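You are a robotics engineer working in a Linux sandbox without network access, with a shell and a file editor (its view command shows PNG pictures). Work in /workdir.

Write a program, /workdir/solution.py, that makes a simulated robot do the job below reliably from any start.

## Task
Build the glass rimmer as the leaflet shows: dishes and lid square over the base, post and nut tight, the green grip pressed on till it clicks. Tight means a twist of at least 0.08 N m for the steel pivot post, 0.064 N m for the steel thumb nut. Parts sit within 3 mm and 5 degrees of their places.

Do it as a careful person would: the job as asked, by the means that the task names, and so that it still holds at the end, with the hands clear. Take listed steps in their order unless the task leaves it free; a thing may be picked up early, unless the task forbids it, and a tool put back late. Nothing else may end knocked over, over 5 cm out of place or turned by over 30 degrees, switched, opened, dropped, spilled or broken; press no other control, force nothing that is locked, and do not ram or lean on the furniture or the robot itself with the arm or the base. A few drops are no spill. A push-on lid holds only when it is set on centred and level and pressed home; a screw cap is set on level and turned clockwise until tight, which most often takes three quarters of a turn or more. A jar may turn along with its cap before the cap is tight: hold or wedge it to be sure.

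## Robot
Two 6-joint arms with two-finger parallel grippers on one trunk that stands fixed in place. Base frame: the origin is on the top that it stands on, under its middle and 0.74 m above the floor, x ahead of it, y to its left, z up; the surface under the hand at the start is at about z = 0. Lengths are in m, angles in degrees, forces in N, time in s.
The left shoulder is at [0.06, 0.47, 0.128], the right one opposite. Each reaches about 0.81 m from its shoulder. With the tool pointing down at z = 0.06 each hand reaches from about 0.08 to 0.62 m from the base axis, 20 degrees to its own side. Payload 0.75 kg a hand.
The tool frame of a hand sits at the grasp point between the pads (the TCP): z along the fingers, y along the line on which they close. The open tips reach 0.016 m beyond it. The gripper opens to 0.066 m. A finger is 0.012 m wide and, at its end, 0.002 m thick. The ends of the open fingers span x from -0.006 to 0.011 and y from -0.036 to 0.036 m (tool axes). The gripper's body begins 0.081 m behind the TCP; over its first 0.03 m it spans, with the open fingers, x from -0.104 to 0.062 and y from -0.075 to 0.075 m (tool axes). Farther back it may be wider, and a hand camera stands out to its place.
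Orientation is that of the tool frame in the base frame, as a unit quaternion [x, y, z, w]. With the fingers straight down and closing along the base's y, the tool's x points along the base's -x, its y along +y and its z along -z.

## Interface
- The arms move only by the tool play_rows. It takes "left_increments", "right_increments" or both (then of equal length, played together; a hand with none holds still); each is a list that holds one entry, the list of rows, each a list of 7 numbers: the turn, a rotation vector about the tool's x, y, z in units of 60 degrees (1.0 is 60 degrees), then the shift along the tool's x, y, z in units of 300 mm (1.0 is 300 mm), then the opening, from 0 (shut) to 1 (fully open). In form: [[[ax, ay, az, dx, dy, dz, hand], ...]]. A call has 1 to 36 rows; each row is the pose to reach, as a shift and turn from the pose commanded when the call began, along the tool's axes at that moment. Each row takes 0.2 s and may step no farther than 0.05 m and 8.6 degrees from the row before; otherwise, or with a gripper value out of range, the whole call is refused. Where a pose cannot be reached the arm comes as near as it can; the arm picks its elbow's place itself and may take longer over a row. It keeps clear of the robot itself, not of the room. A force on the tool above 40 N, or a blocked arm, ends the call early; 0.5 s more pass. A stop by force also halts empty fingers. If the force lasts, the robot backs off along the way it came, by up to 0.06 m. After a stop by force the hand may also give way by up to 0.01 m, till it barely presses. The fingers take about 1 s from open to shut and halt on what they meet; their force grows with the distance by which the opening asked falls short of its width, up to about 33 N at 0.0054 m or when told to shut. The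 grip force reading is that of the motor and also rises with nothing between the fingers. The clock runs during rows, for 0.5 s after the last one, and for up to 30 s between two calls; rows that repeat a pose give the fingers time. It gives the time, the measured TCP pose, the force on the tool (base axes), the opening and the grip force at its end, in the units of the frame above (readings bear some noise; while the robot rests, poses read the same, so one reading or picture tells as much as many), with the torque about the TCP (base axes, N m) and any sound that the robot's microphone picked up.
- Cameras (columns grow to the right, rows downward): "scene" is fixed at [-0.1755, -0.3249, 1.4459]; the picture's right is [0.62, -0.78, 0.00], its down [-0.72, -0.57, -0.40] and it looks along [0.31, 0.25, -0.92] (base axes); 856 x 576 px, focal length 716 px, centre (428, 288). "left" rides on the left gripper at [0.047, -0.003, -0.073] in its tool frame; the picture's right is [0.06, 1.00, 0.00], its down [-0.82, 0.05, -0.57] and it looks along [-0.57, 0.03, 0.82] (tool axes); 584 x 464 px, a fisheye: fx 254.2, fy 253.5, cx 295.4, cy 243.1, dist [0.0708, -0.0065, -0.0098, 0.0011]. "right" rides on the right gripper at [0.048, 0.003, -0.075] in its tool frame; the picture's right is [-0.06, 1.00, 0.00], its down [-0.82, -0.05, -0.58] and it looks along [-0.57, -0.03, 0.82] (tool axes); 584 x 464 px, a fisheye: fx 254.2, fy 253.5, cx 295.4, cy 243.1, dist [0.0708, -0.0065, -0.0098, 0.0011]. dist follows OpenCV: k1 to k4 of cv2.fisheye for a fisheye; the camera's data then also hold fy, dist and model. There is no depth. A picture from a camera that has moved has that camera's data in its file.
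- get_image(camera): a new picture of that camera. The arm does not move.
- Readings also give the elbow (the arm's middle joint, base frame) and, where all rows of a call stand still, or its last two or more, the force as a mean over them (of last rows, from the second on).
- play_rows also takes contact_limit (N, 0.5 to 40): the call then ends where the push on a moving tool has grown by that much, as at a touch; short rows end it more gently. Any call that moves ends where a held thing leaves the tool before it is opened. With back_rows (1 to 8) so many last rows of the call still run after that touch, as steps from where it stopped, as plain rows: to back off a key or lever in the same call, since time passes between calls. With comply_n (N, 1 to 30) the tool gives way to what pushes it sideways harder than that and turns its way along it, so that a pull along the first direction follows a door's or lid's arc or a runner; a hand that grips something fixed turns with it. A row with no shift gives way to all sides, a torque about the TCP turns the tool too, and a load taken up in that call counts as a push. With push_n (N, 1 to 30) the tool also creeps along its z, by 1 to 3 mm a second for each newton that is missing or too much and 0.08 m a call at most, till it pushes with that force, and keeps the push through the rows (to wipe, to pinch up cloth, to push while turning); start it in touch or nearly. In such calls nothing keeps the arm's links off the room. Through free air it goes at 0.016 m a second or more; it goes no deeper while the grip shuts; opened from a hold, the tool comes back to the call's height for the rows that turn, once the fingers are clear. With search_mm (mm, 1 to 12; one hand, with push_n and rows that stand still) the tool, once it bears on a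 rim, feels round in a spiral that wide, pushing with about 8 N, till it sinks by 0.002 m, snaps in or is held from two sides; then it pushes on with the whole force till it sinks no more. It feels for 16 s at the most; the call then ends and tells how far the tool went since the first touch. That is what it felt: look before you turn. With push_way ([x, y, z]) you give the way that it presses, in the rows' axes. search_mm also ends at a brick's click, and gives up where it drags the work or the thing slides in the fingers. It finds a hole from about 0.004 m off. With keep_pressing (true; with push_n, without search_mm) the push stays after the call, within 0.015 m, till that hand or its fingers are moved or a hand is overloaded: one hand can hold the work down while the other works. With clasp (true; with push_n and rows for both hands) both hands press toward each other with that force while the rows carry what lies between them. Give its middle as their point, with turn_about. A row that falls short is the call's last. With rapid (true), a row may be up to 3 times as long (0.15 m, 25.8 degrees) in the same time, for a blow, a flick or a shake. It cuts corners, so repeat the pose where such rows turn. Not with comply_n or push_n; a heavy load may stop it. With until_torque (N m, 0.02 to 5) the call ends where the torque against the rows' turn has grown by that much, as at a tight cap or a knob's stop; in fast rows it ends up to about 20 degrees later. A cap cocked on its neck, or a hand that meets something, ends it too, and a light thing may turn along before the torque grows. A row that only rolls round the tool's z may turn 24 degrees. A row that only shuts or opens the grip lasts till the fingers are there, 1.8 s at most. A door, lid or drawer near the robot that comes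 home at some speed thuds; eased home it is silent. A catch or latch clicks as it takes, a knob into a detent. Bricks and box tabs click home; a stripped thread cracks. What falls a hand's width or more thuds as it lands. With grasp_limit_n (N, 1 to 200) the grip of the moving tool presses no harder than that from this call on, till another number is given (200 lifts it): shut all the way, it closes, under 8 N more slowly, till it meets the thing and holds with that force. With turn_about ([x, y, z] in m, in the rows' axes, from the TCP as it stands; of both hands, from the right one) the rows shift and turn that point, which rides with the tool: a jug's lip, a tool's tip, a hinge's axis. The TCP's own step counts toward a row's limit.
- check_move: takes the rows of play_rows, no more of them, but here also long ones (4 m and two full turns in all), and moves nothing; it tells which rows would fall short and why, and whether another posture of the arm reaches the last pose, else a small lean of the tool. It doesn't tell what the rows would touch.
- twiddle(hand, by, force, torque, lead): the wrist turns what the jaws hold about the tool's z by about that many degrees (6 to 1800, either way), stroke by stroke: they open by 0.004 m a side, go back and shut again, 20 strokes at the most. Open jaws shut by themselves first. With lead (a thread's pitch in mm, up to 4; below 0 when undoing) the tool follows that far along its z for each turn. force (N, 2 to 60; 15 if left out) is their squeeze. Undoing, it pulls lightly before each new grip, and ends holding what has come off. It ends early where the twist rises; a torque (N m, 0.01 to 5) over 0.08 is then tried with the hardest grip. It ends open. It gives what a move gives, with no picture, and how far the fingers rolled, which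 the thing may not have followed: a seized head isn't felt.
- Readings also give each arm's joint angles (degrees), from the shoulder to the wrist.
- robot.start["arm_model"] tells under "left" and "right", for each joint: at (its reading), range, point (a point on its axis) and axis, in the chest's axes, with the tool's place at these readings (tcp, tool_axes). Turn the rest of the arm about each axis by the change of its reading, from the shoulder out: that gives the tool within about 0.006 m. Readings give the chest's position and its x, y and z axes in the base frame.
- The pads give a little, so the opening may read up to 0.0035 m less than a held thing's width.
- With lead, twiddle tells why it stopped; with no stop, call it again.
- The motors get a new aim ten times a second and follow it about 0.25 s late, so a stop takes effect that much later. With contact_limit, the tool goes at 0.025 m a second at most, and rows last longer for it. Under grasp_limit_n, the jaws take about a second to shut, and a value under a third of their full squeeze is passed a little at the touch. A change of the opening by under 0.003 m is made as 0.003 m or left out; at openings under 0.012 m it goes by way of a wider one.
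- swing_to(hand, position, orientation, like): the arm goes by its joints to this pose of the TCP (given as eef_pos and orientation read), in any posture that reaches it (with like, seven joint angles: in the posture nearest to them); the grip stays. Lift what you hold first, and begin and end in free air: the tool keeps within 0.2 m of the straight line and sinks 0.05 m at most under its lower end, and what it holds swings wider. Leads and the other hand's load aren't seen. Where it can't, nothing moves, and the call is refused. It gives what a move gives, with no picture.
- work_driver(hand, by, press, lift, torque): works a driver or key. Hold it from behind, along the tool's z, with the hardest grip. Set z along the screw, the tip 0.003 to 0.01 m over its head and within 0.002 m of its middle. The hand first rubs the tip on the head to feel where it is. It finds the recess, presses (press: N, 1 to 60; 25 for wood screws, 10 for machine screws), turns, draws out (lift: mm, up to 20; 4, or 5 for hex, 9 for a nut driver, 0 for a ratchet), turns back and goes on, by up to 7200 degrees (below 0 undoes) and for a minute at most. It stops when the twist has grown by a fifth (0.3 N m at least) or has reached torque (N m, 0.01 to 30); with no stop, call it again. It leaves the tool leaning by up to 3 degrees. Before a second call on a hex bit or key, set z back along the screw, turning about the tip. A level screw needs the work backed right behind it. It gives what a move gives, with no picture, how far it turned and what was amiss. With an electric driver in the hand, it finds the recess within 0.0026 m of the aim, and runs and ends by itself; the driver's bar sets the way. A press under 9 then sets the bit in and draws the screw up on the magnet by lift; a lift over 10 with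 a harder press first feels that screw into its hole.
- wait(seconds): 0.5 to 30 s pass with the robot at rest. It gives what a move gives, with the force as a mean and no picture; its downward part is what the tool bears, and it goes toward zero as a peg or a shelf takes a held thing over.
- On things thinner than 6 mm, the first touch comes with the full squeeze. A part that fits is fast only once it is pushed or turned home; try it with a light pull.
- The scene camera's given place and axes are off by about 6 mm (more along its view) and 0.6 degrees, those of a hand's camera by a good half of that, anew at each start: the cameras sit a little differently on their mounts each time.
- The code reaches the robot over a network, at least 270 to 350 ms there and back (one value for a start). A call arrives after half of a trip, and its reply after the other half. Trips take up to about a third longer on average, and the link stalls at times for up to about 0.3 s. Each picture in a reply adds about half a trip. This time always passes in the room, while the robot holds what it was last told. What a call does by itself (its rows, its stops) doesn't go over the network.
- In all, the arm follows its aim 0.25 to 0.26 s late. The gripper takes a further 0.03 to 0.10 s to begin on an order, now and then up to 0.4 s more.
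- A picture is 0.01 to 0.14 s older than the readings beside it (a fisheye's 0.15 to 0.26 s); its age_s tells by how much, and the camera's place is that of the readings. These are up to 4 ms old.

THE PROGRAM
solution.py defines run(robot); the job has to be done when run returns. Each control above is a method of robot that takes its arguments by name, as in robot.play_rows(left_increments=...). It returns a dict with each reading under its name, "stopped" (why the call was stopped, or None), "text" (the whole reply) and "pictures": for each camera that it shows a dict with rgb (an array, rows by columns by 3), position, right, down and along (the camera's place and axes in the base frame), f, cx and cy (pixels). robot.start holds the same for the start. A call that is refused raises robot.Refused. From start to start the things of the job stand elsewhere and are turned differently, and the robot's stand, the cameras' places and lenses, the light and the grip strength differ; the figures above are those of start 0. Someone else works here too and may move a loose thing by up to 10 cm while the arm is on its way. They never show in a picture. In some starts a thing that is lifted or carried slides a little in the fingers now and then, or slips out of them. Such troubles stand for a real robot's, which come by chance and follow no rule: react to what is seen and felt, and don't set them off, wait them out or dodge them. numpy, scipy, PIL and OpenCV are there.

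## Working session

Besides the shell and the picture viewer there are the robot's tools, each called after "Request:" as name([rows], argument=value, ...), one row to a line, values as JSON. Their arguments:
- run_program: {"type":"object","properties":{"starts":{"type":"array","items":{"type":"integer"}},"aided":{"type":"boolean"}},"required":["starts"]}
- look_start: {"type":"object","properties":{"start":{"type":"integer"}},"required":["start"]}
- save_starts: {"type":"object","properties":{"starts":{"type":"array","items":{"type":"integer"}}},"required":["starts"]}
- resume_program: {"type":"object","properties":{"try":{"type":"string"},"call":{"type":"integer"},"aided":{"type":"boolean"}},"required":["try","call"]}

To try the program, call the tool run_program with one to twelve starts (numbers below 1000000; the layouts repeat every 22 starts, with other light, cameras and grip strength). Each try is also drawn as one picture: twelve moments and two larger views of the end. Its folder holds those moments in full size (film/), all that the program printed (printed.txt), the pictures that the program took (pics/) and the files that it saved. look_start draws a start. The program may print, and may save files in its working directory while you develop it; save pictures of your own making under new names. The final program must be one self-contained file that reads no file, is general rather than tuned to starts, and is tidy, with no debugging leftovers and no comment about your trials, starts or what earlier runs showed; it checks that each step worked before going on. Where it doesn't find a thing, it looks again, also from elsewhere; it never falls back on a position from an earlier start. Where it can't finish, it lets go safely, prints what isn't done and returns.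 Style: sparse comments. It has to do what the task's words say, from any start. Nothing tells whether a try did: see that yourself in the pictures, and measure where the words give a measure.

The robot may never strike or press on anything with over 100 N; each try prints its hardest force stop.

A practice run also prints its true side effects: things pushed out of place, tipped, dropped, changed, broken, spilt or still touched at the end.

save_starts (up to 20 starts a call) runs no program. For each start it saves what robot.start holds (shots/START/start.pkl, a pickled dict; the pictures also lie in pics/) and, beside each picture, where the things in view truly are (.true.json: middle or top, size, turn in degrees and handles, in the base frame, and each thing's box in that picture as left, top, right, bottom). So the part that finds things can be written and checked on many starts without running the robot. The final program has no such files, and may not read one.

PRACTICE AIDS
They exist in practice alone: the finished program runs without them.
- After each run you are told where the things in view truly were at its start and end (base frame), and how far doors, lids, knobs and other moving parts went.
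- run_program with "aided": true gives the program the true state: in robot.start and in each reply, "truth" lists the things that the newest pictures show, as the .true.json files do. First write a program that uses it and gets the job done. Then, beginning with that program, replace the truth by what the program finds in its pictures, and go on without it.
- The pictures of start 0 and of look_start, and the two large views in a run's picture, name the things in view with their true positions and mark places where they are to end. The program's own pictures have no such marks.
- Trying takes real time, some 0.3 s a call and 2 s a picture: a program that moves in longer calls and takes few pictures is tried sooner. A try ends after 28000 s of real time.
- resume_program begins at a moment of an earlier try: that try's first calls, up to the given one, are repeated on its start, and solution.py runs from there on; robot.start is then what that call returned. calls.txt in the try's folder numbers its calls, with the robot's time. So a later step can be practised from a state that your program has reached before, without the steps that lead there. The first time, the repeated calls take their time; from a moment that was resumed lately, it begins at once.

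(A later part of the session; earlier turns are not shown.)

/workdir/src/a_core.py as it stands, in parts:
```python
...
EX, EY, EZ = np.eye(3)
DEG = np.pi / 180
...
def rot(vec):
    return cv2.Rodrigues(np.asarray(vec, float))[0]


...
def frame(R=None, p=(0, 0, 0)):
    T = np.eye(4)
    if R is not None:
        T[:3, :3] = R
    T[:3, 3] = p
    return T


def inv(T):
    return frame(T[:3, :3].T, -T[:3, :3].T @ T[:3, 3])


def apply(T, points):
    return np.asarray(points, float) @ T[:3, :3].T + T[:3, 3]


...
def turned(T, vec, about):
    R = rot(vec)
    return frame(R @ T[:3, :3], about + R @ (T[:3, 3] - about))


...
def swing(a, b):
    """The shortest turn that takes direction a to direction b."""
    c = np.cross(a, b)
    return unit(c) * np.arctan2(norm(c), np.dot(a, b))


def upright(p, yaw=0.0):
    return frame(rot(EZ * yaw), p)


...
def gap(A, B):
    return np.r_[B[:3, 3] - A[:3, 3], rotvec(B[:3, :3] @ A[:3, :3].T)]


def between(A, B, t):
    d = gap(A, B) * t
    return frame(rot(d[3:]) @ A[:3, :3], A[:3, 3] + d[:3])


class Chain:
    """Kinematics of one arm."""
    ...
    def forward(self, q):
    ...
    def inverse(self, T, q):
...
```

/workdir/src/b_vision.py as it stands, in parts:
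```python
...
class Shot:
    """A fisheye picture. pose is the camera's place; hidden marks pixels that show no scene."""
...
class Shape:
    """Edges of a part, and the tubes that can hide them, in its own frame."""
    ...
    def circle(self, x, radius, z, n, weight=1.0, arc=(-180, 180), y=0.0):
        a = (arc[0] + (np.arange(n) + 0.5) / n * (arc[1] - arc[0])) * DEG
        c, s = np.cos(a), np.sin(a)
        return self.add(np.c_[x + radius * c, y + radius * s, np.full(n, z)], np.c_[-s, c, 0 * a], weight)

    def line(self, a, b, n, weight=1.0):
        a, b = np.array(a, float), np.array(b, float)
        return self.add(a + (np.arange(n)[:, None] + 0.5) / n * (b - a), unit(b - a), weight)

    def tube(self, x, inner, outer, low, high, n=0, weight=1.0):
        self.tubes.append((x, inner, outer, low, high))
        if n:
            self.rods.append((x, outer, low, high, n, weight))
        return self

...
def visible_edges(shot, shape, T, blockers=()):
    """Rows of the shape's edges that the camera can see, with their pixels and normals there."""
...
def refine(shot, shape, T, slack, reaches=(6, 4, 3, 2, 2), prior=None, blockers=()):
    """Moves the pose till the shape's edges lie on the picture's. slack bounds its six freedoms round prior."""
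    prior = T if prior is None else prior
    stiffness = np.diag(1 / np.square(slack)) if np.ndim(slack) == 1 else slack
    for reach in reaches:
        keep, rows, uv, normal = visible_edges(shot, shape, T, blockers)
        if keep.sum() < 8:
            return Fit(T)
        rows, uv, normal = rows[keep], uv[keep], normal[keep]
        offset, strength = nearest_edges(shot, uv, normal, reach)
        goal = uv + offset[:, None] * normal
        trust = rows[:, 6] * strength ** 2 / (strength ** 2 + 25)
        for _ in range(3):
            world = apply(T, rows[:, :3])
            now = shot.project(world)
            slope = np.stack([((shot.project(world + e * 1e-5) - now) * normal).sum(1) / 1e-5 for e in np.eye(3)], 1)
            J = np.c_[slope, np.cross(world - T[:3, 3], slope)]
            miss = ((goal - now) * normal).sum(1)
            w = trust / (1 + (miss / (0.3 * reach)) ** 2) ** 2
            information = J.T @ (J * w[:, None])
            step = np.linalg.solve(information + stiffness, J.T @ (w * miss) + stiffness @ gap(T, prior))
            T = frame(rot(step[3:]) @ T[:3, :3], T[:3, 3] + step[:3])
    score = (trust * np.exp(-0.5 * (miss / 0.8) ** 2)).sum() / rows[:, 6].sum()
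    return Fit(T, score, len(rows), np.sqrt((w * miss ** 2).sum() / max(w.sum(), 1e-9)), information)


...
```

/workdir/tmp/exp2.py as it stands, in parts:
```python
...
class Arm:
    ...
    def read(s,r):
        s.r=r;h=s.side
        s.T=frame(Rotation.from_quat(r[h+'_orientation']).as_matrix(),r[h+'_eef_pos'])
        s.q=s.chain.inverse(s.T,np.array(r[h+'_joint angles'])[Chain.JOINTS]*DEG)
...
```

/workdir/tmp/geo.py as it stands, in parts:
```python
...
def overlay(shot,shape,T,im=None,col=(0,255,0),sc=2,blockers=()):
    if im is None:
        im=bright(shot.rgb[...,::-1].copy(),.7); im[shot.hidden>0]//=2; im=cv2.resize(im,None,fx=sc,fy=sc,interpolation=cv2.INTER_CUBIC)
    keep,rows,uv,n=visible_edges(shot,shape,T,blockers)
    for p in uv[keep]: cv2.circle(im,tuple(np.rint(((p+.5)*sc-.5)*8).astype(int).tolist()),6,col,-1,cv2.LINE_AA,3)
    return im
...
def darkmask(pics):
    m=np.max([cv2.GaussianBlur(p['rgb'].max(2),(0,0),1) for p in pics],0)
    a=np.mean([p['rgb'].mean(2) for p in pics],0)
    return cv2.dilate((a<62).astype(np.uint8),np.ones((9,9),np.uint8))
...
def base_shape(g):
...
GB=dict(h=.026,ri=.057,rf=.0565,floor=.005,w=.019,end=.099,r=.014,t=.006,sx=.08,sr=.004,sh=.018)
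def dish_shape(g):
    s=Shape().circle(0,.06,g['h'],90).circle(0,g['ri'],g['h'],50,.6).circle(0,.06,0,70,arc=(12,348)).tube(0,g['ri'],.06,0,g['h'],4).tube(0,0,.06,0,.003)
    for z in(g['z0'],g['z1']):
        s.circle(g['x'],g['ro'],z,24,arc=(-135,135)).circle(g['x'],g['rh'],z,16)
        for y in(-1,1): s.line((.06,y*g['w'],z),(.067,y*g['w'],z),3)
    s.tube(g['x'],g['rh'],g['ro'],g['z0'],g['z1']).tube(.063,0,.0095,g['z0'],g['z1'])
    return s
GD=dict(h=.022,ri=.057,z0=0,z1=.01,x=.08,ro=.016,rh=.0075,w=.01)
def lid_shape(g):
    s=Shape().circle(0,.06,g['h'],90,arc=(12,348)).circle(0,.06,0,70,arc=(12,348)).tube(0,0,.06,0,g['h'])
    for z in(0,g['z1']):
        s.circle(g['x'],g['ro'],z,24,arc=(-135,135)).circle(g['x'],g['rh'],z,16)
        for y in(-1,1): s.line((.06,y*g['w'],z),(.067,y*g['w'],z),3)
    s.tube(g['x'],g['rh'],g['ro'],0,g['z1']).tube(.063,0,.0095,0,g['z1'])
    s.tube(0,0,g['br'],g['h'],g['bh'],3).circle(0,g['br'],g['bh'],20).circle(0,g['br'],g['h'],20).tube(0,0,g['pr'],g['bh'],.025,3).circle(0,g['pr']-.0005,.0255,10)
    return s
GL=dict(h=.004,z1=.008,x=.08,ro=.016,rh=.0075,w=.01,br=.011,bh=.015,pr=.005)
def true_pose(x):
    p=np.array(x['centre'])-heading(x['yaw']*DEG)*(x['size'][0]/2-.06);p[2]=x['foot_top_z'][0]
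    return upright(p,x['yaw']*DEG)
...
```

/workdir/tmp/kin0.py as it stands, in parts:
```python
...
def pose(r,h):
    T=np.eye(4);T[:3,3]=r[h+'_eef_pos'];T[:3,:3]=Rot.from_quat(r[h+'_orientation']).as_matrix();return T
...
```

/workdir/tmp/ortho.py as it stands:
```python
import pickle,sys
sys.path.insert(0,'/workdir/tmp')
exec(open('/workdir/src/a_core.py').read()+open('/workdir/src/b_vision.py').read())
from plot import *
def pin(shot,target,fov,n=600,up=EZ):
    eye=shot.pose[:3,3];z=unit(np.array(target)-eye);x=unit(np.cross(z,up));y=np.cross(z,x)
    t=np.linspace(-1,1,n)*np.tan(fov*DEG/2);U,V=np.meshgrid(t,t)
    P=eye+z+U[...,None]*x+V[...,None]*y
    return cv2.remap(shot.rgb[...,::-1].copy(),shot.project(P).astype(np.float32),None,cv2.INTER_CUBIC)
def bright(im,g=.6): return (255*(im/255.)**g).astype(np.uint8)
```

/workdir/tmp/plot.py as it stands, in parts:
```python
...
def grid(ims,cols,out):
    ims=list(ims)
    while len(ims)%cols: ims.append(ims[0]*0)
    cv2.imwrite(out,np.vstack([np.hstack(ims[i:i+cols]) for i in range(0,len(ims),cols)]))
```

```bash
cd /workdir; cat >> tmp/geo.py <<'E'
def board_shape(sx,sy):
    s=Shape();c=[(sx/2,sy/2),(-sx/2,sy/2),(-sx/2,-sy/2),(sx/2,-sy/2)]
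    for a,b in zip(c,c[1:]+c[:1]): s.line((*a,.009),(*b,.009),40)
    return s
def ring_shape(ro,ri,h,n):
    return Shape().circle(0,ro,h,n).circle(0,ro,0,n).circle(0,ri,h,n//2).tube(0,ri,ro,0,h,2)
def scene_parts(truth):
    out=[]
    for x in truth:
        n=x['name']
        if x.get('tilt',1): continue
        P=upright([*x['centre'][:2],x['foot_top_z'][0]],x['yaw']*DEG)
        if 'board' in n: out.append((board_shape(*x['size'][:2]),P))
        elif 'base' in n: out.append((base_shape(GB),true_pose(x)))
        elif 'dish' in n: out.append((dish_shape(GD),true_pose(x)))
        elif 'rimmer lid' in n: out.append((lid_shape(GL),true_pose(x)))
        elif 'sponge' in n: out.append((ring_shape(.052,.026,.017,50),P))
        elif 'spacer' in n: out.append((ring_shape(.013,.0075,.012,14),P))
    return out
def scene_shape(shot,parts,W):
    S=Shape()
    for i,(sh,T) in enumerate(parts):
        keep,rows,uv,n=visible_edges(shot,sh,W@T,[(a,W@b) for j,(a,b) in enumerate(parts) if j!=i])
        r=rows[keep];S.edges=np.vstack([S.edges,np.c_[apply(T,r[:,:3]),r[:,3:6]@T[:3,:3].T,r[:,6]]])
    return S
def scene_fit(s,parts,W0s):
    best=None;eye=s.pose[:3,3]
    for W in W0s:
        for reaches in((14,10,8),(6,4),(3,2,2)):
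            S=scene_shape(s,parts,W);o=apply(inv(W),eye);S.edges[:,:3]-=o
            f=refine(s,S,W@frame(None,o),[.02]*3+[.1]*3,reaches);W=f.pose@frame(None,-o)
        if best is None or f.score>best[0].score: best=(f,W,S)
    return best
E
cat > tmp/geo2.py <<'E'
exec(open('/workdir/tmp/geo.py').read())
C=pickle.load(open('/workdir/tmp/cal.pkl','rb'));out=[];ims=[]
for st in(1,23,27,9):
    start,LOG,FR=pickle.load(open(f'/workdir/runs/007_start{st}/log.pkl','rb'))
    parts=scene_parts(start['truth'])
    for h in('left','right'):
        m=darkmask([e['pic'] for e in LOG if e['side']==h and e['g']>.064 and e['tag']!='black rimmer base']);Wl=np.eye(4)
        for e in LOG:
            if e['side']!=h or e['tag']=='fingers':continue
            c=[c for c in C if c['st']==st and np.allclose(c['q'],e['q'])]
            if not c: continue
            c=c[0];s=Shot(e['pic']);s.hidden=m
            W0=c['fit']@inv(c['truth']);p=c['fit'][:3,3]+EZ*.02
            W1=turned(W0,swing(W0[:3,2],Wl[:3,2]),p)
            f,W,S=scene_fit(s,parts,[W0,W1,turned(W0,swing(W0[:3,2],EZ),p)]);Wl=W
            out.append(dict(c,W=inv(W),score=f.score,info=f.information))
            g=gap(e['T'],inv(W)@e['T'])
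            if st in(1,27) and h=='left' or st==27: print(st,h[0],c['k'],np.round(e['q']/DEG).astype(int),g[:3]*1e3,g[3:]/DEG,round(f.score,2))
            if len(out)%40==3: ims.append(overlay(s,S,f.pose,sc=1.3))
grid(ims,2,'/workdir/tmp/a.png')
pickle.dump(out,open('/workdir/tmp/cal2.pkl','wb'))
E
time python3 tmp/geo2.py
```

```text
1 l base [72 35 62  0 83  9] [-1.56  4.66  4.63] [-0.46  0.27  0.58] 0.77
1 l base [66 32 66  0 83 60] [-5.1   1.76  4.49] [-0.43 -0.07  0.62] 0.7
1 l base [ 67  29  71   0  80 119] [-4.79 -2.28  4.77] [-0.49 -0.24  0.72] 0.79
1 l base [ 67  24  87   0  69 148] [-2.99 -5.36  6.41] [-0.45  0.32  0.67] 0.69
1 l base [67 29 80  0 71 90] [-4.11 -0.29  4.47] [-0.6   0.86  0.73] 0.58
1 l base [66 36 63  0 81 31] [-3.45  3.14  4.64] [-0.27  0.11  0.59] 0.68
1 l base [ 72  33  68   0  81 -19] [-0.    4.24  4.71] [-0.44  0.14  0.6 ] 0.68
1 l base [ 72  30  77   0  74 -77] [3.44 1.65 4.77] [-0.39  0.09  0.44] 0.71
1 l base [  72   26   80    0   74 -133] [ 4.82 -1.81  7.65] [-0.7   2.    0.54] 0.52
1 l base [  73   28   72    0   80 -105] [ 3.13 -0.52  4.35] [-0.41  0.18  0.65] 0.71
1 l base [ 72  34  62   0  84 -49] [2.46 3.13 7.52] [0.13 0.61 0.54] 0.67
1 l base [70 38 62  0 79  6] [-1.61  4.61  4.63] [-0.48  0.27  0.57] 0.76
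1 l base [72 22 89 -3 52 10] [-1.83  5.62  3.4 ] [-0.5   0.33  0.68] 0.73
1 l base [ 71  16 101  -8  30  13] [-1.4   6.36  1.9 ] [-0.67  0.5   0.68] 0.75
1 l dish [ 12 -24 141   1  62   0] [-4.54  0.88  5.61] [ 0.03 -0.04  0.95] 0.62
1 l dish [ 18 -25 142   1  63 -39] [-1.78  3.93  4.98] [-0.52 -0.2   0.85] 0.73
1 l dish [  6 -26 142   1  63  39] [-3.95 -4.85  7.25] [0.64 0.54 1.38] 0.53
1 l dish [ 11  11 102   1  66   0] [-7.45 -0.73  7.92] [ 0.68 -0.95  1.91] 0.54
1 l dish [ 14  11 103   1  66 -43] [-4.32  2.39  7.45] [ 0.4  -0.82  1.98] 0.45
1 l dish [  8  11 104   1  66  42] [-9.01 -6.87  7.28] [ 2.44 -2.04  2.81] 0.5
27 l base [76 38 56  0 85 13] [-7.03 -0.69 14.88] [-2.47  2.25  1.58] 0.66
27 l base [71 33 64  0 83 64] [-7.26 -4.99 11.85] [-2.97  1.73  1.7 ] 0.67
27 l base [ 72  31  68   0  81 123] [-5.03 -6.88 12.55] [-3.05  1.42  1.9 ] 0.67
27 l base [ 72  26  84   0  70 153] [-3.57 -8.29 11.72] [-2.73  1.55  2.29] 0.71
27 l base [72 30 77  0 72 95] [-6.77 -5.72 13.96] [-3.05  2.02  1.99] 0.61
27 l base [70 38 60  0 82 36] [-7.42 -3.44 11.8 ] [-2.91  1.83  1.86] 0.72
27 l base [ 76  35  63   0  82 -14] [-5.1  -0.13 15.58] [-2.01  2.69  1.61] 0.62
27 l base [ 76  32  73   0  76 -72] [-3.79 -1.52 14.86] [-1.47  1.54  1.98] 0.65
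27 l base [  77   28   76    0   76 -129] [ 1.35 -3.32 15.59] [-2.68  3.78  1.93] 0.57
27 l base [  77   31   67    0   82 -101] [-2.02 -2.87 12.33] [-2.11  1.89  1.67] 0.73
27 l base [ 76  37  57   0  86 -45] [-5.27 -1.04 15.93] [-1.55  1.86  1.78] 0.65
27 l base [74 40 57  0 82 10] [-6.94 -1.9  12.37] [-2.76  2.1   1.75] 0.73
27 l base [77 25 86 -5 54 17] [-7.27 -0.73 12.49] [-2.83  2.43  1.88] 0.72
27 l base [ 76  18  98 -14  32  23] [-6.74  1.34 11.42] [-2.84  2.46  1.61] 0.73
27 l dish [ 17 -15 133   1  61   0] [-1.65 -5.78  9.41] [-1.42  0.72  2.55] 0.5
27 l dish [ 22 -16 134   1  61 -41] [-3.01 -0.54  7.39] [-2.41 -0.27  2.35] 0.74
27 l dish [ 13 -16 134   1  61  40] [-2.21 -5.8   9.74] [-2.17 -0.5   2.76] 0.54
27 l dish [ 10  12 101   2  66  -1] [-4.16 -4.03  9.4 ] [-1.4  -1.15  2.29] 0.53
27 l dish [ 13  12 102   1  66 -43] [-2.43 -0.83  9.34] [-1.5  -0.33  2.84] 0.39
27 l dish [  7  12 102   2  66  42] [-1.5  -2.96  6.94] [-2.16 -1.61  2.28] 0.75
27 r base [74 38 56  0 85 10] [ 9.5  -7.43  5.37] [-1.92  0.81 -3.39] 0.71
27 r base [ 76  37  63   0  81 -44] [ 8.84 -4.6   5.36] [-1.73  0.68 -3.41] 0.71
27 r base [ 78  27  75   0  78 -99] [13.14 -4.63  8.69] [-1.04  4.85 -3.66] 0.61
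27 r base [  76   20   86    0   73 -130] [  3.78 -10.61  10.2 ] [ 0.45 -0.75 -1.15] 0.51
27 r base [ 81  29  68   0  82 -68] [24.26 -6.51 17.66] [-1.27  7.95 -2.93] 0.63
27 r base [ 74  34  60   0  86 -18] [ 9.52 -6.22  5.18] [-1.7   0.81 -3.45] 0.73
27 r base [72 34 66  0 80 37] [ 9.77 -7.82  7.28] [-1.99  1.72 -3.65] 0.66
27 r base [69 25 81  0 73 91] [ 6.3  -9.88  4.63] [-1.84  1.4  -3.48] 0.75
27 r base [ 71  21  87   0  72 152] [ 6.3  -8.    7.74] [-1.55  1.5  -2.64] 0.41
27 r base [ 71  22  85   0  72 123] [ 5.16 -9.62  4.59] [-1.9   1.56 -3.56] 0.75
27 r base [70 30 74  0 76 64] [ 5.93 -9.88  8.68] [-0.9   0.27 -3.63] 0.53
27 r base [74 33 71  0 76 11] [11.09 -6.83  7.89] [-2.47  0.76 -3.33] 0.63
27 r base [74 24 85 -4 55 12] [11.31 -8.78  5.74] [-1.69  1.87 -3.39] 0.68
27 r base [ 76  20  98 -15  30  24] [12.47 -8.07  4.86] [-1.31  2.68 -3.53] 0.63
27 r dish [ 45  -5 119   1  64   0] [ 5.76 -6.03  3.62] [-1.34  1.63 -3.63] 0.7
27 r dish [ 49  -5 121   1  63 -41] [ 5.52 -3.59  3.49] [-1.44  1.77 -0.74] 0.42
27 r dish [ 51  -9 125   1  63 -86] [ 4.56 -2.86  3.67] [-0.97  1.37 -3.52] 0.71
27 r lid [27 39 57  2 85  0] [ 5.09 -4.18  2.59] [-1.4   2.05 -3.61] 0.65
27 r lid [ 30  37  60   1  83 -43] [ 4.48 -2.7   2.84] [-0.87  1.53 -2.04] 0.55
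27 r lid [ 31  32  69   1  80 -88] [ 4.75 -1.03  2.42] [-0.63  1.85 -3.53] 0.73
real	0m30.983s
user	0m31.055s
sys	0m0.136s
```

```bash
cd /workdir; cat > tmp/kmod.py <<'E'
exec(open('/workdir/tmp/geo.py').read())
def moments(ch,q):
    T,J=ch.forward(q)
    # gravity moments of masses at elbow, wrist and hand
    hand=T[:3,3]-.1*T[:3,2];wrist=T[:3,3]-.2*T[:3,2]
    def tau(p): return -(J[2]+np.cross(J[3:].T,p-T[:3,3])[:,2])
    th,tw=tau(hand),tau(wrist)
    return np.array([0,tw[1]*.6+th[1]*.4,tw[2]*.5+th[2]*.5,th[3],th[4],0])
def model(ch,x,q,mount):
    qq=q+x[:6]+moments(ch,q)*np.r_[0,x[12:16],0]
    B=frame(rot(x[16:19]),x[19:22]);S=frame(None,ch.points[0])
    return S@B@inv(S)@ch.forward(qq)[0]@mount@frame(rot(x[9:12]),x[6:9])
SIG=np.r_[[.03]*6,[.004]*3,[.006]*3,[.06]*4,[1e-5]*3,[1e-5]*3]
def fitmodel(ch,E,mount,SIG=SIG):
    def res(x):
        r=[]
        for e in E:
            g=gap(model(ch,x,e['qc'],mount),e['W']@e['cam']);r.append(g/np.r_[[.0007]*3,[.004]*3])
        return np.r_[np.concatenate(r),x/SIG]
    o=least_squares(res,np.zeros(len(SIG)),x_scale=SIG,loss='cauchy',f_scale=2)
    return o.x
if __name__=='__main__':
  C=pickle.load(open('/workdir/tmp/cal2.pkl','rb'))
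  for st in(1,23,27,9):
    start,LOG,FR=pickle.load(open(f'/workdir/runs/007_start{st}/log.pkl','rb'));parts=scene_parts(start['truth'])
    for h in('left','right'):
        ch=Chain(start,h);E=[c for c in C if c['st']==st and c['h']==h]
        ms=[inv(e['T'])@e['cam'] for e in E];mount=between(ms[0],ms[0],0);g=np.mean([gap(ms[0],m) for m in ms],0);mount=frame(rot(g[3:])@ms[0][:3,:3],ms[0][:3,3]+g[:3])
        for e in E: e['qc']=ch.inverse(e['cam']@inv(mount),e['q']);e['mount']=mount
        m=darkmask([e['pic'] for e in LOG if e['side']==h and e['g']>.064 and e['tag']!='black rimmer base'])
        for it in range(2):
            x=fitmodel(ch,[e for e in E if e['score']>(.68 if it==0 else .6)],mount)
            for e in E:
                s=Shot([l for l in LOG if np.allclose(l['q'],e['q'])][0]['pic']);s.hidden=m
                W=e['cam']@inv(model(ch,x,e['qc'],mount));f,W,S=scene_fit(s,parts,[W,inv(e['W'])]);e['W']=inv(W);e['score']=f.score
        x=fitmodel(ch,[e for e in E if e['score']>.6],mount)
        R=np.array([gap(model(ch,x,e['qc'],mount),e['W']@e['cam']) for e in E if e['score']>.6])
        print(st,h,len(R),'/',len(E),'off',x[:6]/DEG,'cam',x[6:9]*1e3,x[9:12]/DEG,'k',x[12:16]/DEG,'\n     rms',R.std(0)[:3]*1e3,R.std(0)[3:]/DEG,'max',np.abs(R).max(0)[:3]*1e3,np.abs(R).max(0)[3:]/DEG)
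  pickle.dump(C,open('/workdir/tmp/cal3.pkl','wb'))
E
time python3 tmp/kmod.py
```

```text
1 left 16 / 20 off [-0.01 -0.51 -0.02  0.28 -0.3   0.59] cam [ 1.63 -1.34 -5.99] [-0.08 -0.02 -0.05] k [ 0.54  1.05 -0.11 -0.4 ] 
     rms [0.86 0.44 1.05] [0.19 0.27 0.21] max [1.87 0.92 3.04] [0.49 0.71 0.65]
1 right 16 / 20 off [ 0.21  1.    0.19 -1.35  0.99 -1.98] cam [-0.3  -1.46 -3.29] [ 0.46 -0.21 -0.23] k [-1.1  -3.56 -0.22  0.55] 
     rms [1.37 0.86 0.88] [0.21 0.31 0.09] max [3.73 2.1  2.81] [0.46 0.86 0.18]Traceback (most recent call last):
  File "/workdir/tmp/kmod.py", line 32, in <module>
    x=fitmodel(ch,[e for e in E if e['score']>(.68 if it==0 else .6)],mount)
  File "/workdir/tmp/kmod.py", line 20, in fitmodel
    o=least_squares(res,np.zeros(len(SIG)),x_scale=SIG,loss='cauchy',f_scale=2)
    return func(*args, **kwargs)
    vector_fun = VectorFunction(
        fun_wrapped,
    ...<6 lines>...
        workers=workers
    )
    self._update_fun()
    ~~~~~~~~~~~~~~~~^^
    self.f = self.fun_wrapped(xp_copy(self.x))
             ~~~~~~~~~~~~~~~~^^^^^^^^^^^^^^^^^
    return np.atleast_1d(self.fun(x))
                         ~~~~~~~~^^^
    return self.f(x, *self.args, **self.kwargs)
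           ~~~~~~^^^^^^^^^^^^^^^^^^^^^^^^^^^^^^
  File "/workdir/tmp/kmod.py", line 19, in res
    return np.r_[np.concatenate(r),x/SIG]
                 ~~~~~~~~~~~~~~^^^
ValueError: need at least one array to concatenate

real	0m17.767s
user	0m17.836s
sys	0m0.128s
```

```bash
cd /workdir; python3 - <<'E'
s=open('tmp/kmod.py').read()
s=s.replace("e['score']>(.68 if it==0 else .6)","e['score']>=np.median([a['score'] for a in E])").replace("e['score']>.6","e['score']>.85*np.percentile([a['score'] for a in E],75)").replace("range(2):","range(3):")
s=s.replace("  pickle.dump(C","""        if st==27:
            for e in E: g=gap(model(ch,x,e['qc'],mount),e['W']@e['cam']);print('     ',e['k'],np.round(e['q']/DEG).astype(int),g[:3]*1e3,g[3:]/DEG,round(e['score'],2))
  pickle.dump(C""")
open('tmp/kmod.py','w').write(s)
E
time python3 tmp/kmod.py
```

```text
1 left 16 / 20 off [-0.01 -0.51 -0.02  0.27 -0.3   0.59] cam [ 1.64 -1.34 -5.99] [-0.08 -0.02 -0.06] k [ 0.54  1.05 -0.12 -0.39] 
     rms [0.84 0.45 1.05] [0.19 0.26 0.21] max [1.78 0.99 3.05] [0.49 0.7  0.67]
1 right 17 / 20 off [ 0.21  1.16  0.18 -1.35  1.01 -1.99] cam [-0.45 -1.4  -3.46] [ 0.44 -0.18 -0.21] k [-1.31 -3.68 -0.34  0.05] 
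     rms [1.26 0.87 0.64] [0.19 0.32 0.07] max [3.64 2.26 1.54] [0.4  0.84 0.14]
23 left 17 / 20 off [ 0.09 -0.68  0.3   0.22 -0.22  1.05] cam [ 2.    3.07 -3.51] [-0.02 -0.21 -0.21] k [ 0.73 -0.04 -0.2   0.42] 
     rms [1.23 1.47 2.12] [0.48 0.37 0.21] max [3.36 6.02 8.32] [1.87 0.99 0.65]
23 right 18 / 20 off [ 0.3   0.84  1.47 -1.31  1.07 -2.  ] cam [ 1.64  2.6  -6.05] [ 0.4   0.06 -0.05] k [-0.77 -8.07 -0.43  0.16] 
     rms [1.06 0.92 1.08] [0.31 0.33 0.14] max [2.95 2.81 3.78] [1.17 0.83 0.42]
27 left 14 / 20 off [-0.18 -1.04  0.96  2.15 -1.3   1.22] cam [-0.22  0.6  -5.86] [ 0.25 -0.31 -0.27] k [-0.19 -1.53  0.87 -4.01] 
     rms [0.77 1.52 1.72] [0.27 0.18 0.09] max [1.44 4.55 3.72] [0.47 0.57 0.2 ]
      base [76 38 56  0 85 13] [0.14 1.23 1.72] [-0.1   0.13 -0.03] 0.67
      base [71 33 64  0 83 64] [ 0.47  0.03 -0.88] [-0.07  0.06 -0.02] 0.67
      base [ 72  31  68   0  81 123] [0.88 0.52 0.06] [-0.15  0.16  0.08] 0.67
      base [ 72  26  84   0  70 153] [ 0.97 -0.77  0.01] [-0.06  0.57  0.06] 0.71
      base [72 30 77  0 72 95] [0.62 1.1  2.07] [-0.13  0.6  -0.12] 0.61
      base [70 38 60  0 82 36] [-0.14  0.39 -1.36] [-0.16  0.02  0.12] 0.72
      base [ 76  35  63   0  82 -14] [1.66 0.74 2.97] [ 0.07  0.65 -0.16] 0.62
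      base [ 76  32  73   0  76 -72] [-1.34 -0.49  2.97] [ 0.37 -0.06  0.  ] 0.65
      base [  77   28   76    0   76 -129] [6.07 2.   1.74] [-0.73  2.47 -0.06] 0.57
      base [  77   31   67    0   82 -101] [ 0.4  -0.17 -0.41] [-0.22  0.41 -0.06] 0.73
      base [ 76  37  57   0  86 -45] [-1.44 -0.81  3.42] [ 0.43 -0.06  0.2 ] 0.65
      base [74 40 57  0 82 10] [-0.22  0.63 -1.07] [-0.31  0.07  0.04] 0.73
      base [77 25 86 -5 54 17] [-0.55 -0.37  0.34] [-0.24  0.07 -0.02] 0.72
      base [ 76  18  98 -14  32  23] [-0.91 -0.57  0.11] [-0.04 -0.14  0.02] 0.73
      dish [ 17 -15 133   1  61   0] [-0.09  2.33  0.38] [ 0.44  0.08 -0.14] 0.65
      dish [ 22 -16 134   1  61 -41] [0.05 2.85 0.46] [ 0.05  0.17 -0.12] 0.74
      dish [ 13 -16 134   1  61  40] [0.87 1.24 2.89] [0.55 0.89 0.3 ] 0.54
      dish [ 10  12 101   2  66  -1] [-0.7  -0.19 -0.56] [1.36 0.33 0.08] 0.54
      dish [ 13  12 102   1  66 -43] [-1.27  4.84 -3.25] [ 0.11 -0.2  -0.03] 0.59
      dish [  7  12 102   2  66  42] [-1.34  4.55 -3.72] [ 0.47 -0.07 -0.1 ] 0.75
27 right 19 / 20 off [-1.21  0.99 -0.81  0.56  2.38  2.18] cam [-1.73  3.69 -1.83] [ 0.11 -0.28 -0.08] k [-1.3  -0.09  1.12 -1.48] 
     rms [1.99 3.58 1.91] [0.58 0.35 0.17] max [4.69 9.05 5.4 ] [2.36 0.93 0.51]
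      base [74 38 56  0 85 10] [-0.75 -0.19  0.29] [-0.04 -0.06  0.11] 0.71
      base [ 76  37  63   0  81 -44] [0.11 0.01 0.39] [-0.07 -0.    0.13] 0.71
      base [ 78  27  75   0  78 -99] [12.44 -1.67  0.33] [ 0.59  4.05 -0.15] 0.62
      base [  76   20   86    0   73 -130] [ 4.69 -9.05  5.4 ] [ 2.36  0.93 -0.36] 0.68
      base [ 81  29  68   0  82 -68] [-3.53 -0.02  1.59] [-0.27 -0.44 -0.51] 0.66
      base [ 74  34  60   0  86 -18] [ 0.17 -0.61  0.14] [0.09 0.03 0.05] 0.73
      base [72 34 66  0 80 37] [0.91 0.82 2.93] [-0.06  0.62 -0.13] 0.66
      base [69 25 81  0 73 91] [-0.18 -0.17 -0.08] [-0.01 -0.02  0.12] 0.75
      base [ 71  21  87   0  72 152] [ 0.76 -0.09  0.17] [-0.12  0.21 -0.03] 0.73
      base [ 71  22  85   0  72 123] [ 0.23 -0.17 -0.03] [-0.14  0.13  0.04] 0.75
      base [70 30 74  0 76 64] [-1.36 -0.38 -0.12] [ 0.07 -0.27  0.09] 0.68
      base [74 33 71  0 76 11] [-0.07 -0.82  0.17] [ 0.01 -0.05  0.1 ] 0.74
      base [74 24 85 -4 55 12] [-1.12 -0.07  2.84] [-0.1   0.33 -0.01] 0.7
      base [ 76  20  98 -15  30  24] [-0.61  0.03  2.22] [0.28 0.85 0.22] 0.65
      dish [ 45  -5 119   1  64   0] [ 1.91  0.48 -0.78] [ 0.08 -0.24  0.04] 0.69
      dish [ 49  -5 121   1  63 -41] [ 3.13 -0.11 -0.93] [0.21 0.02 0.06] 0.73
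      dish [ 51  -9 125   1  63 -86] [ 3.   -0.47 -0.84] [ 0.32 -0.15  0.16] 0.71
      lid [27 39 57  2 85  0] [ 2.9   8.81 -2.21] [-0.69  0.13 -0.16] 0.65
      lid [ 30  37  60   1  83 -43] [ 2.79  6.84 -2.09] [-0.18  0.13 -0.08] 0.72
      lid [ 31  32  69   1  80 -88] [ 3.26  6.43 -2.55] [-0.09  0.22 -0.  ] 0.73
9 left 18 / 20 off [-0.47  0.77 -1.32  0.79  1.06 -1.37] cam [ 3.63 -0.24 -4.18] [ 0.23 -0.16 -0.07] k [-1.55  2.13 -0.14  0.31] 
     rms [0.69 0.51 0.91] [0.15 0.24 0.1 ] max [1.47 1.67 3.3 ] [0.31 0.59 0.2 ]
9 right 7 / 8 off [-0.24 -1.74  0.33  1.88 -1.99 -0.14] cam [-1.36  0.57 -2.21] [ 0.67 -0.1  -0.07] k [ 1.68  4.12 -0.2  -0.84] 
     rms [1.03 1.18 1.29] [0.15 0.29 0.16] max [2.41 2.17 1.9 ] [0.36 0.69 0.27]
real	1m32.013s
user	1m32.035s
sys	0m0.172s
```

```bash
cd /workdir && ls -la . src tmp runs | head -120
```

```text
.:
total 44
drwxr-xr-x  8 agent agent 4096 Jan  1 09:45 .
drwxr-xr-x 22 root  root  4096 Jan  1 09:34 ..
drwxr-xr-x  2 agent agent 4096 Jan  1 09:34 pics
drwxr-xr-x 13 agent agent 4096 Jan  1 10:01 runs
drwxr-xr-x 42 agent agent 4096 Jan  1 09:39 shots
-rw-r--r--  1 agent agent 6154 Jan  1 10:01 solution.py
drwxr-xr-x  2 agent agent 4096 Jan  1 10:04 src
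drwxr-xr-x  3 agent agent 4096 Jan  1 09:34 start0
drwxr-xr-x  2 agent agent 4096 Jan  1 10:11 tmp

runs:
total 52
drwxr-xr-x 13 agent agent 4096 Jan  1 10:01 .
drwxr-xr-x  8 agent agent 4096 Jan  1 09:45 ..
drwxr-xr-x  3 agent agent 4096 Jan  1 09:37 002_start1
drwxr-xr-x  4 agent agent 4096 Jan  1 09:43 004_start1
drwxr-xr-x  4 agent agent 4096 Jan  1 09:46 005_start1
drwxr-xr-x  4 agent agent 4096 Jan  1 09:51 006_start1
drwxr-xr-x  4 agent agent 4096 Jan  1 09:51 006_start23
drwxr-xr-x  4 agent agent 4096 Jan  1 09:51 006_start5
drwxr-xr-x  4 agent agent 4096 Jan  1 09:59 007_start1
drwxr-xr-x  4 agent agent 4096 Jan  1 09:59 007_start23
drwxr-xr-x  4 agent agent 4096 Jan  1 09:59 007_start27
drwxr-xr-x  4 agent agent 4096 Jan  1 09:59 007_start9
drwxr-xr-x  4 agent agent 4096 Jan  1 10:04 008_start5

src:
total 24
drwxr-xr-x 2 agent agent  4096 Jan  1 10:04 .
drwxr-xr-x 8 agent agent  4096 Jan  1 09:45 ..
-rw-r--r-- 1 agent agent  3380 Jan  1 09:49 a_core.py
-rw-r--r-- 1 agent agent 10408 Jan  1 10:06 b_vision.py

tmp:
total 16340
drwxr-xr-x 2 agent agent    4096 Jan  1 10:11 .
drwxr-xr-x 8 agent agent    4096 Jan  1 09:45 ..
-rw-r--r-- 1 agent agent 2168241 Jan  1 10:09 a.png
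-rw-r--r-- 1 agent agent 4033916 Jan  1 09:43 b.png
-rw-r--r-- 1 agent agent  176017 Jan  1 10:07 cal.pkl
-rw-r--r-- 1 agent agent  200038 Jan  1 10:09 cal2.pkl
-rw-r--r-- 1 agent agent  214464 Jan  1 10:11 cal3.pkl
-rw-r--r-- 1 agent agent    4281 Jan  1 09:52 exp.py
-rw-r--r-- 1 agent agent    2774 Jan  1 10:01 exp2.py
-rw-r--r-- 1 agent agent     832 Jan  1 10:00 fr.py
-rw-r--r-- 1 agent agent     490 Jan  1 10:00 fr2.py
-rw-r--r-- 1 agent agent    6932 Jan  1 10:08 geo.py
-rw-r--r-- 1 agent agent    1654 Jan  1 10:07 geo1.py
-rw-r--r-- 1 agent agent    1244 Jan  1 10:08 geo2.py
-rw-r--r-- 1 agent agent     369 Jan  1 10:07 kerr.py
-rw-r--r-- 1 agent agent    2250 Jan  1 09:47 kin0.py
-rw-r--r-- 1 agent agent    2698 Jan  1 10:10 kmod.py
-rw-r--r-- 1 agent agent 1209017 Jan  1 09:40 l.png
-rw-r--r-- 1 agent agent    1832 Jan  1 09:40 lay.py
-rw-r--r-- 1 agent agent  163060 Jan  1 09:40 lay0.png
-rw-r--r-- 1 agent agent  143108 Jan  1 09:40 lay1.png
-rw-r--r-- 1 agent agent 4046100 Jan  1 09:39 m0.png
-rw-r--r-- 1 agent agent 4231434 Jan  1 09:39 m1.png
-rw-r--r-- 1 agent agent     591 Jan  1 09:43 mont.py
-rw-r--r-- 1 agent agent     558 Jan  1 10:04 ortho.py
-rw-r--r-- 1 agent agent    1003 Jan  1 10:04 plot.py
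-rw-r--r-- 1 agent agent   56914 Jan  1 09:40 truth.txt
```

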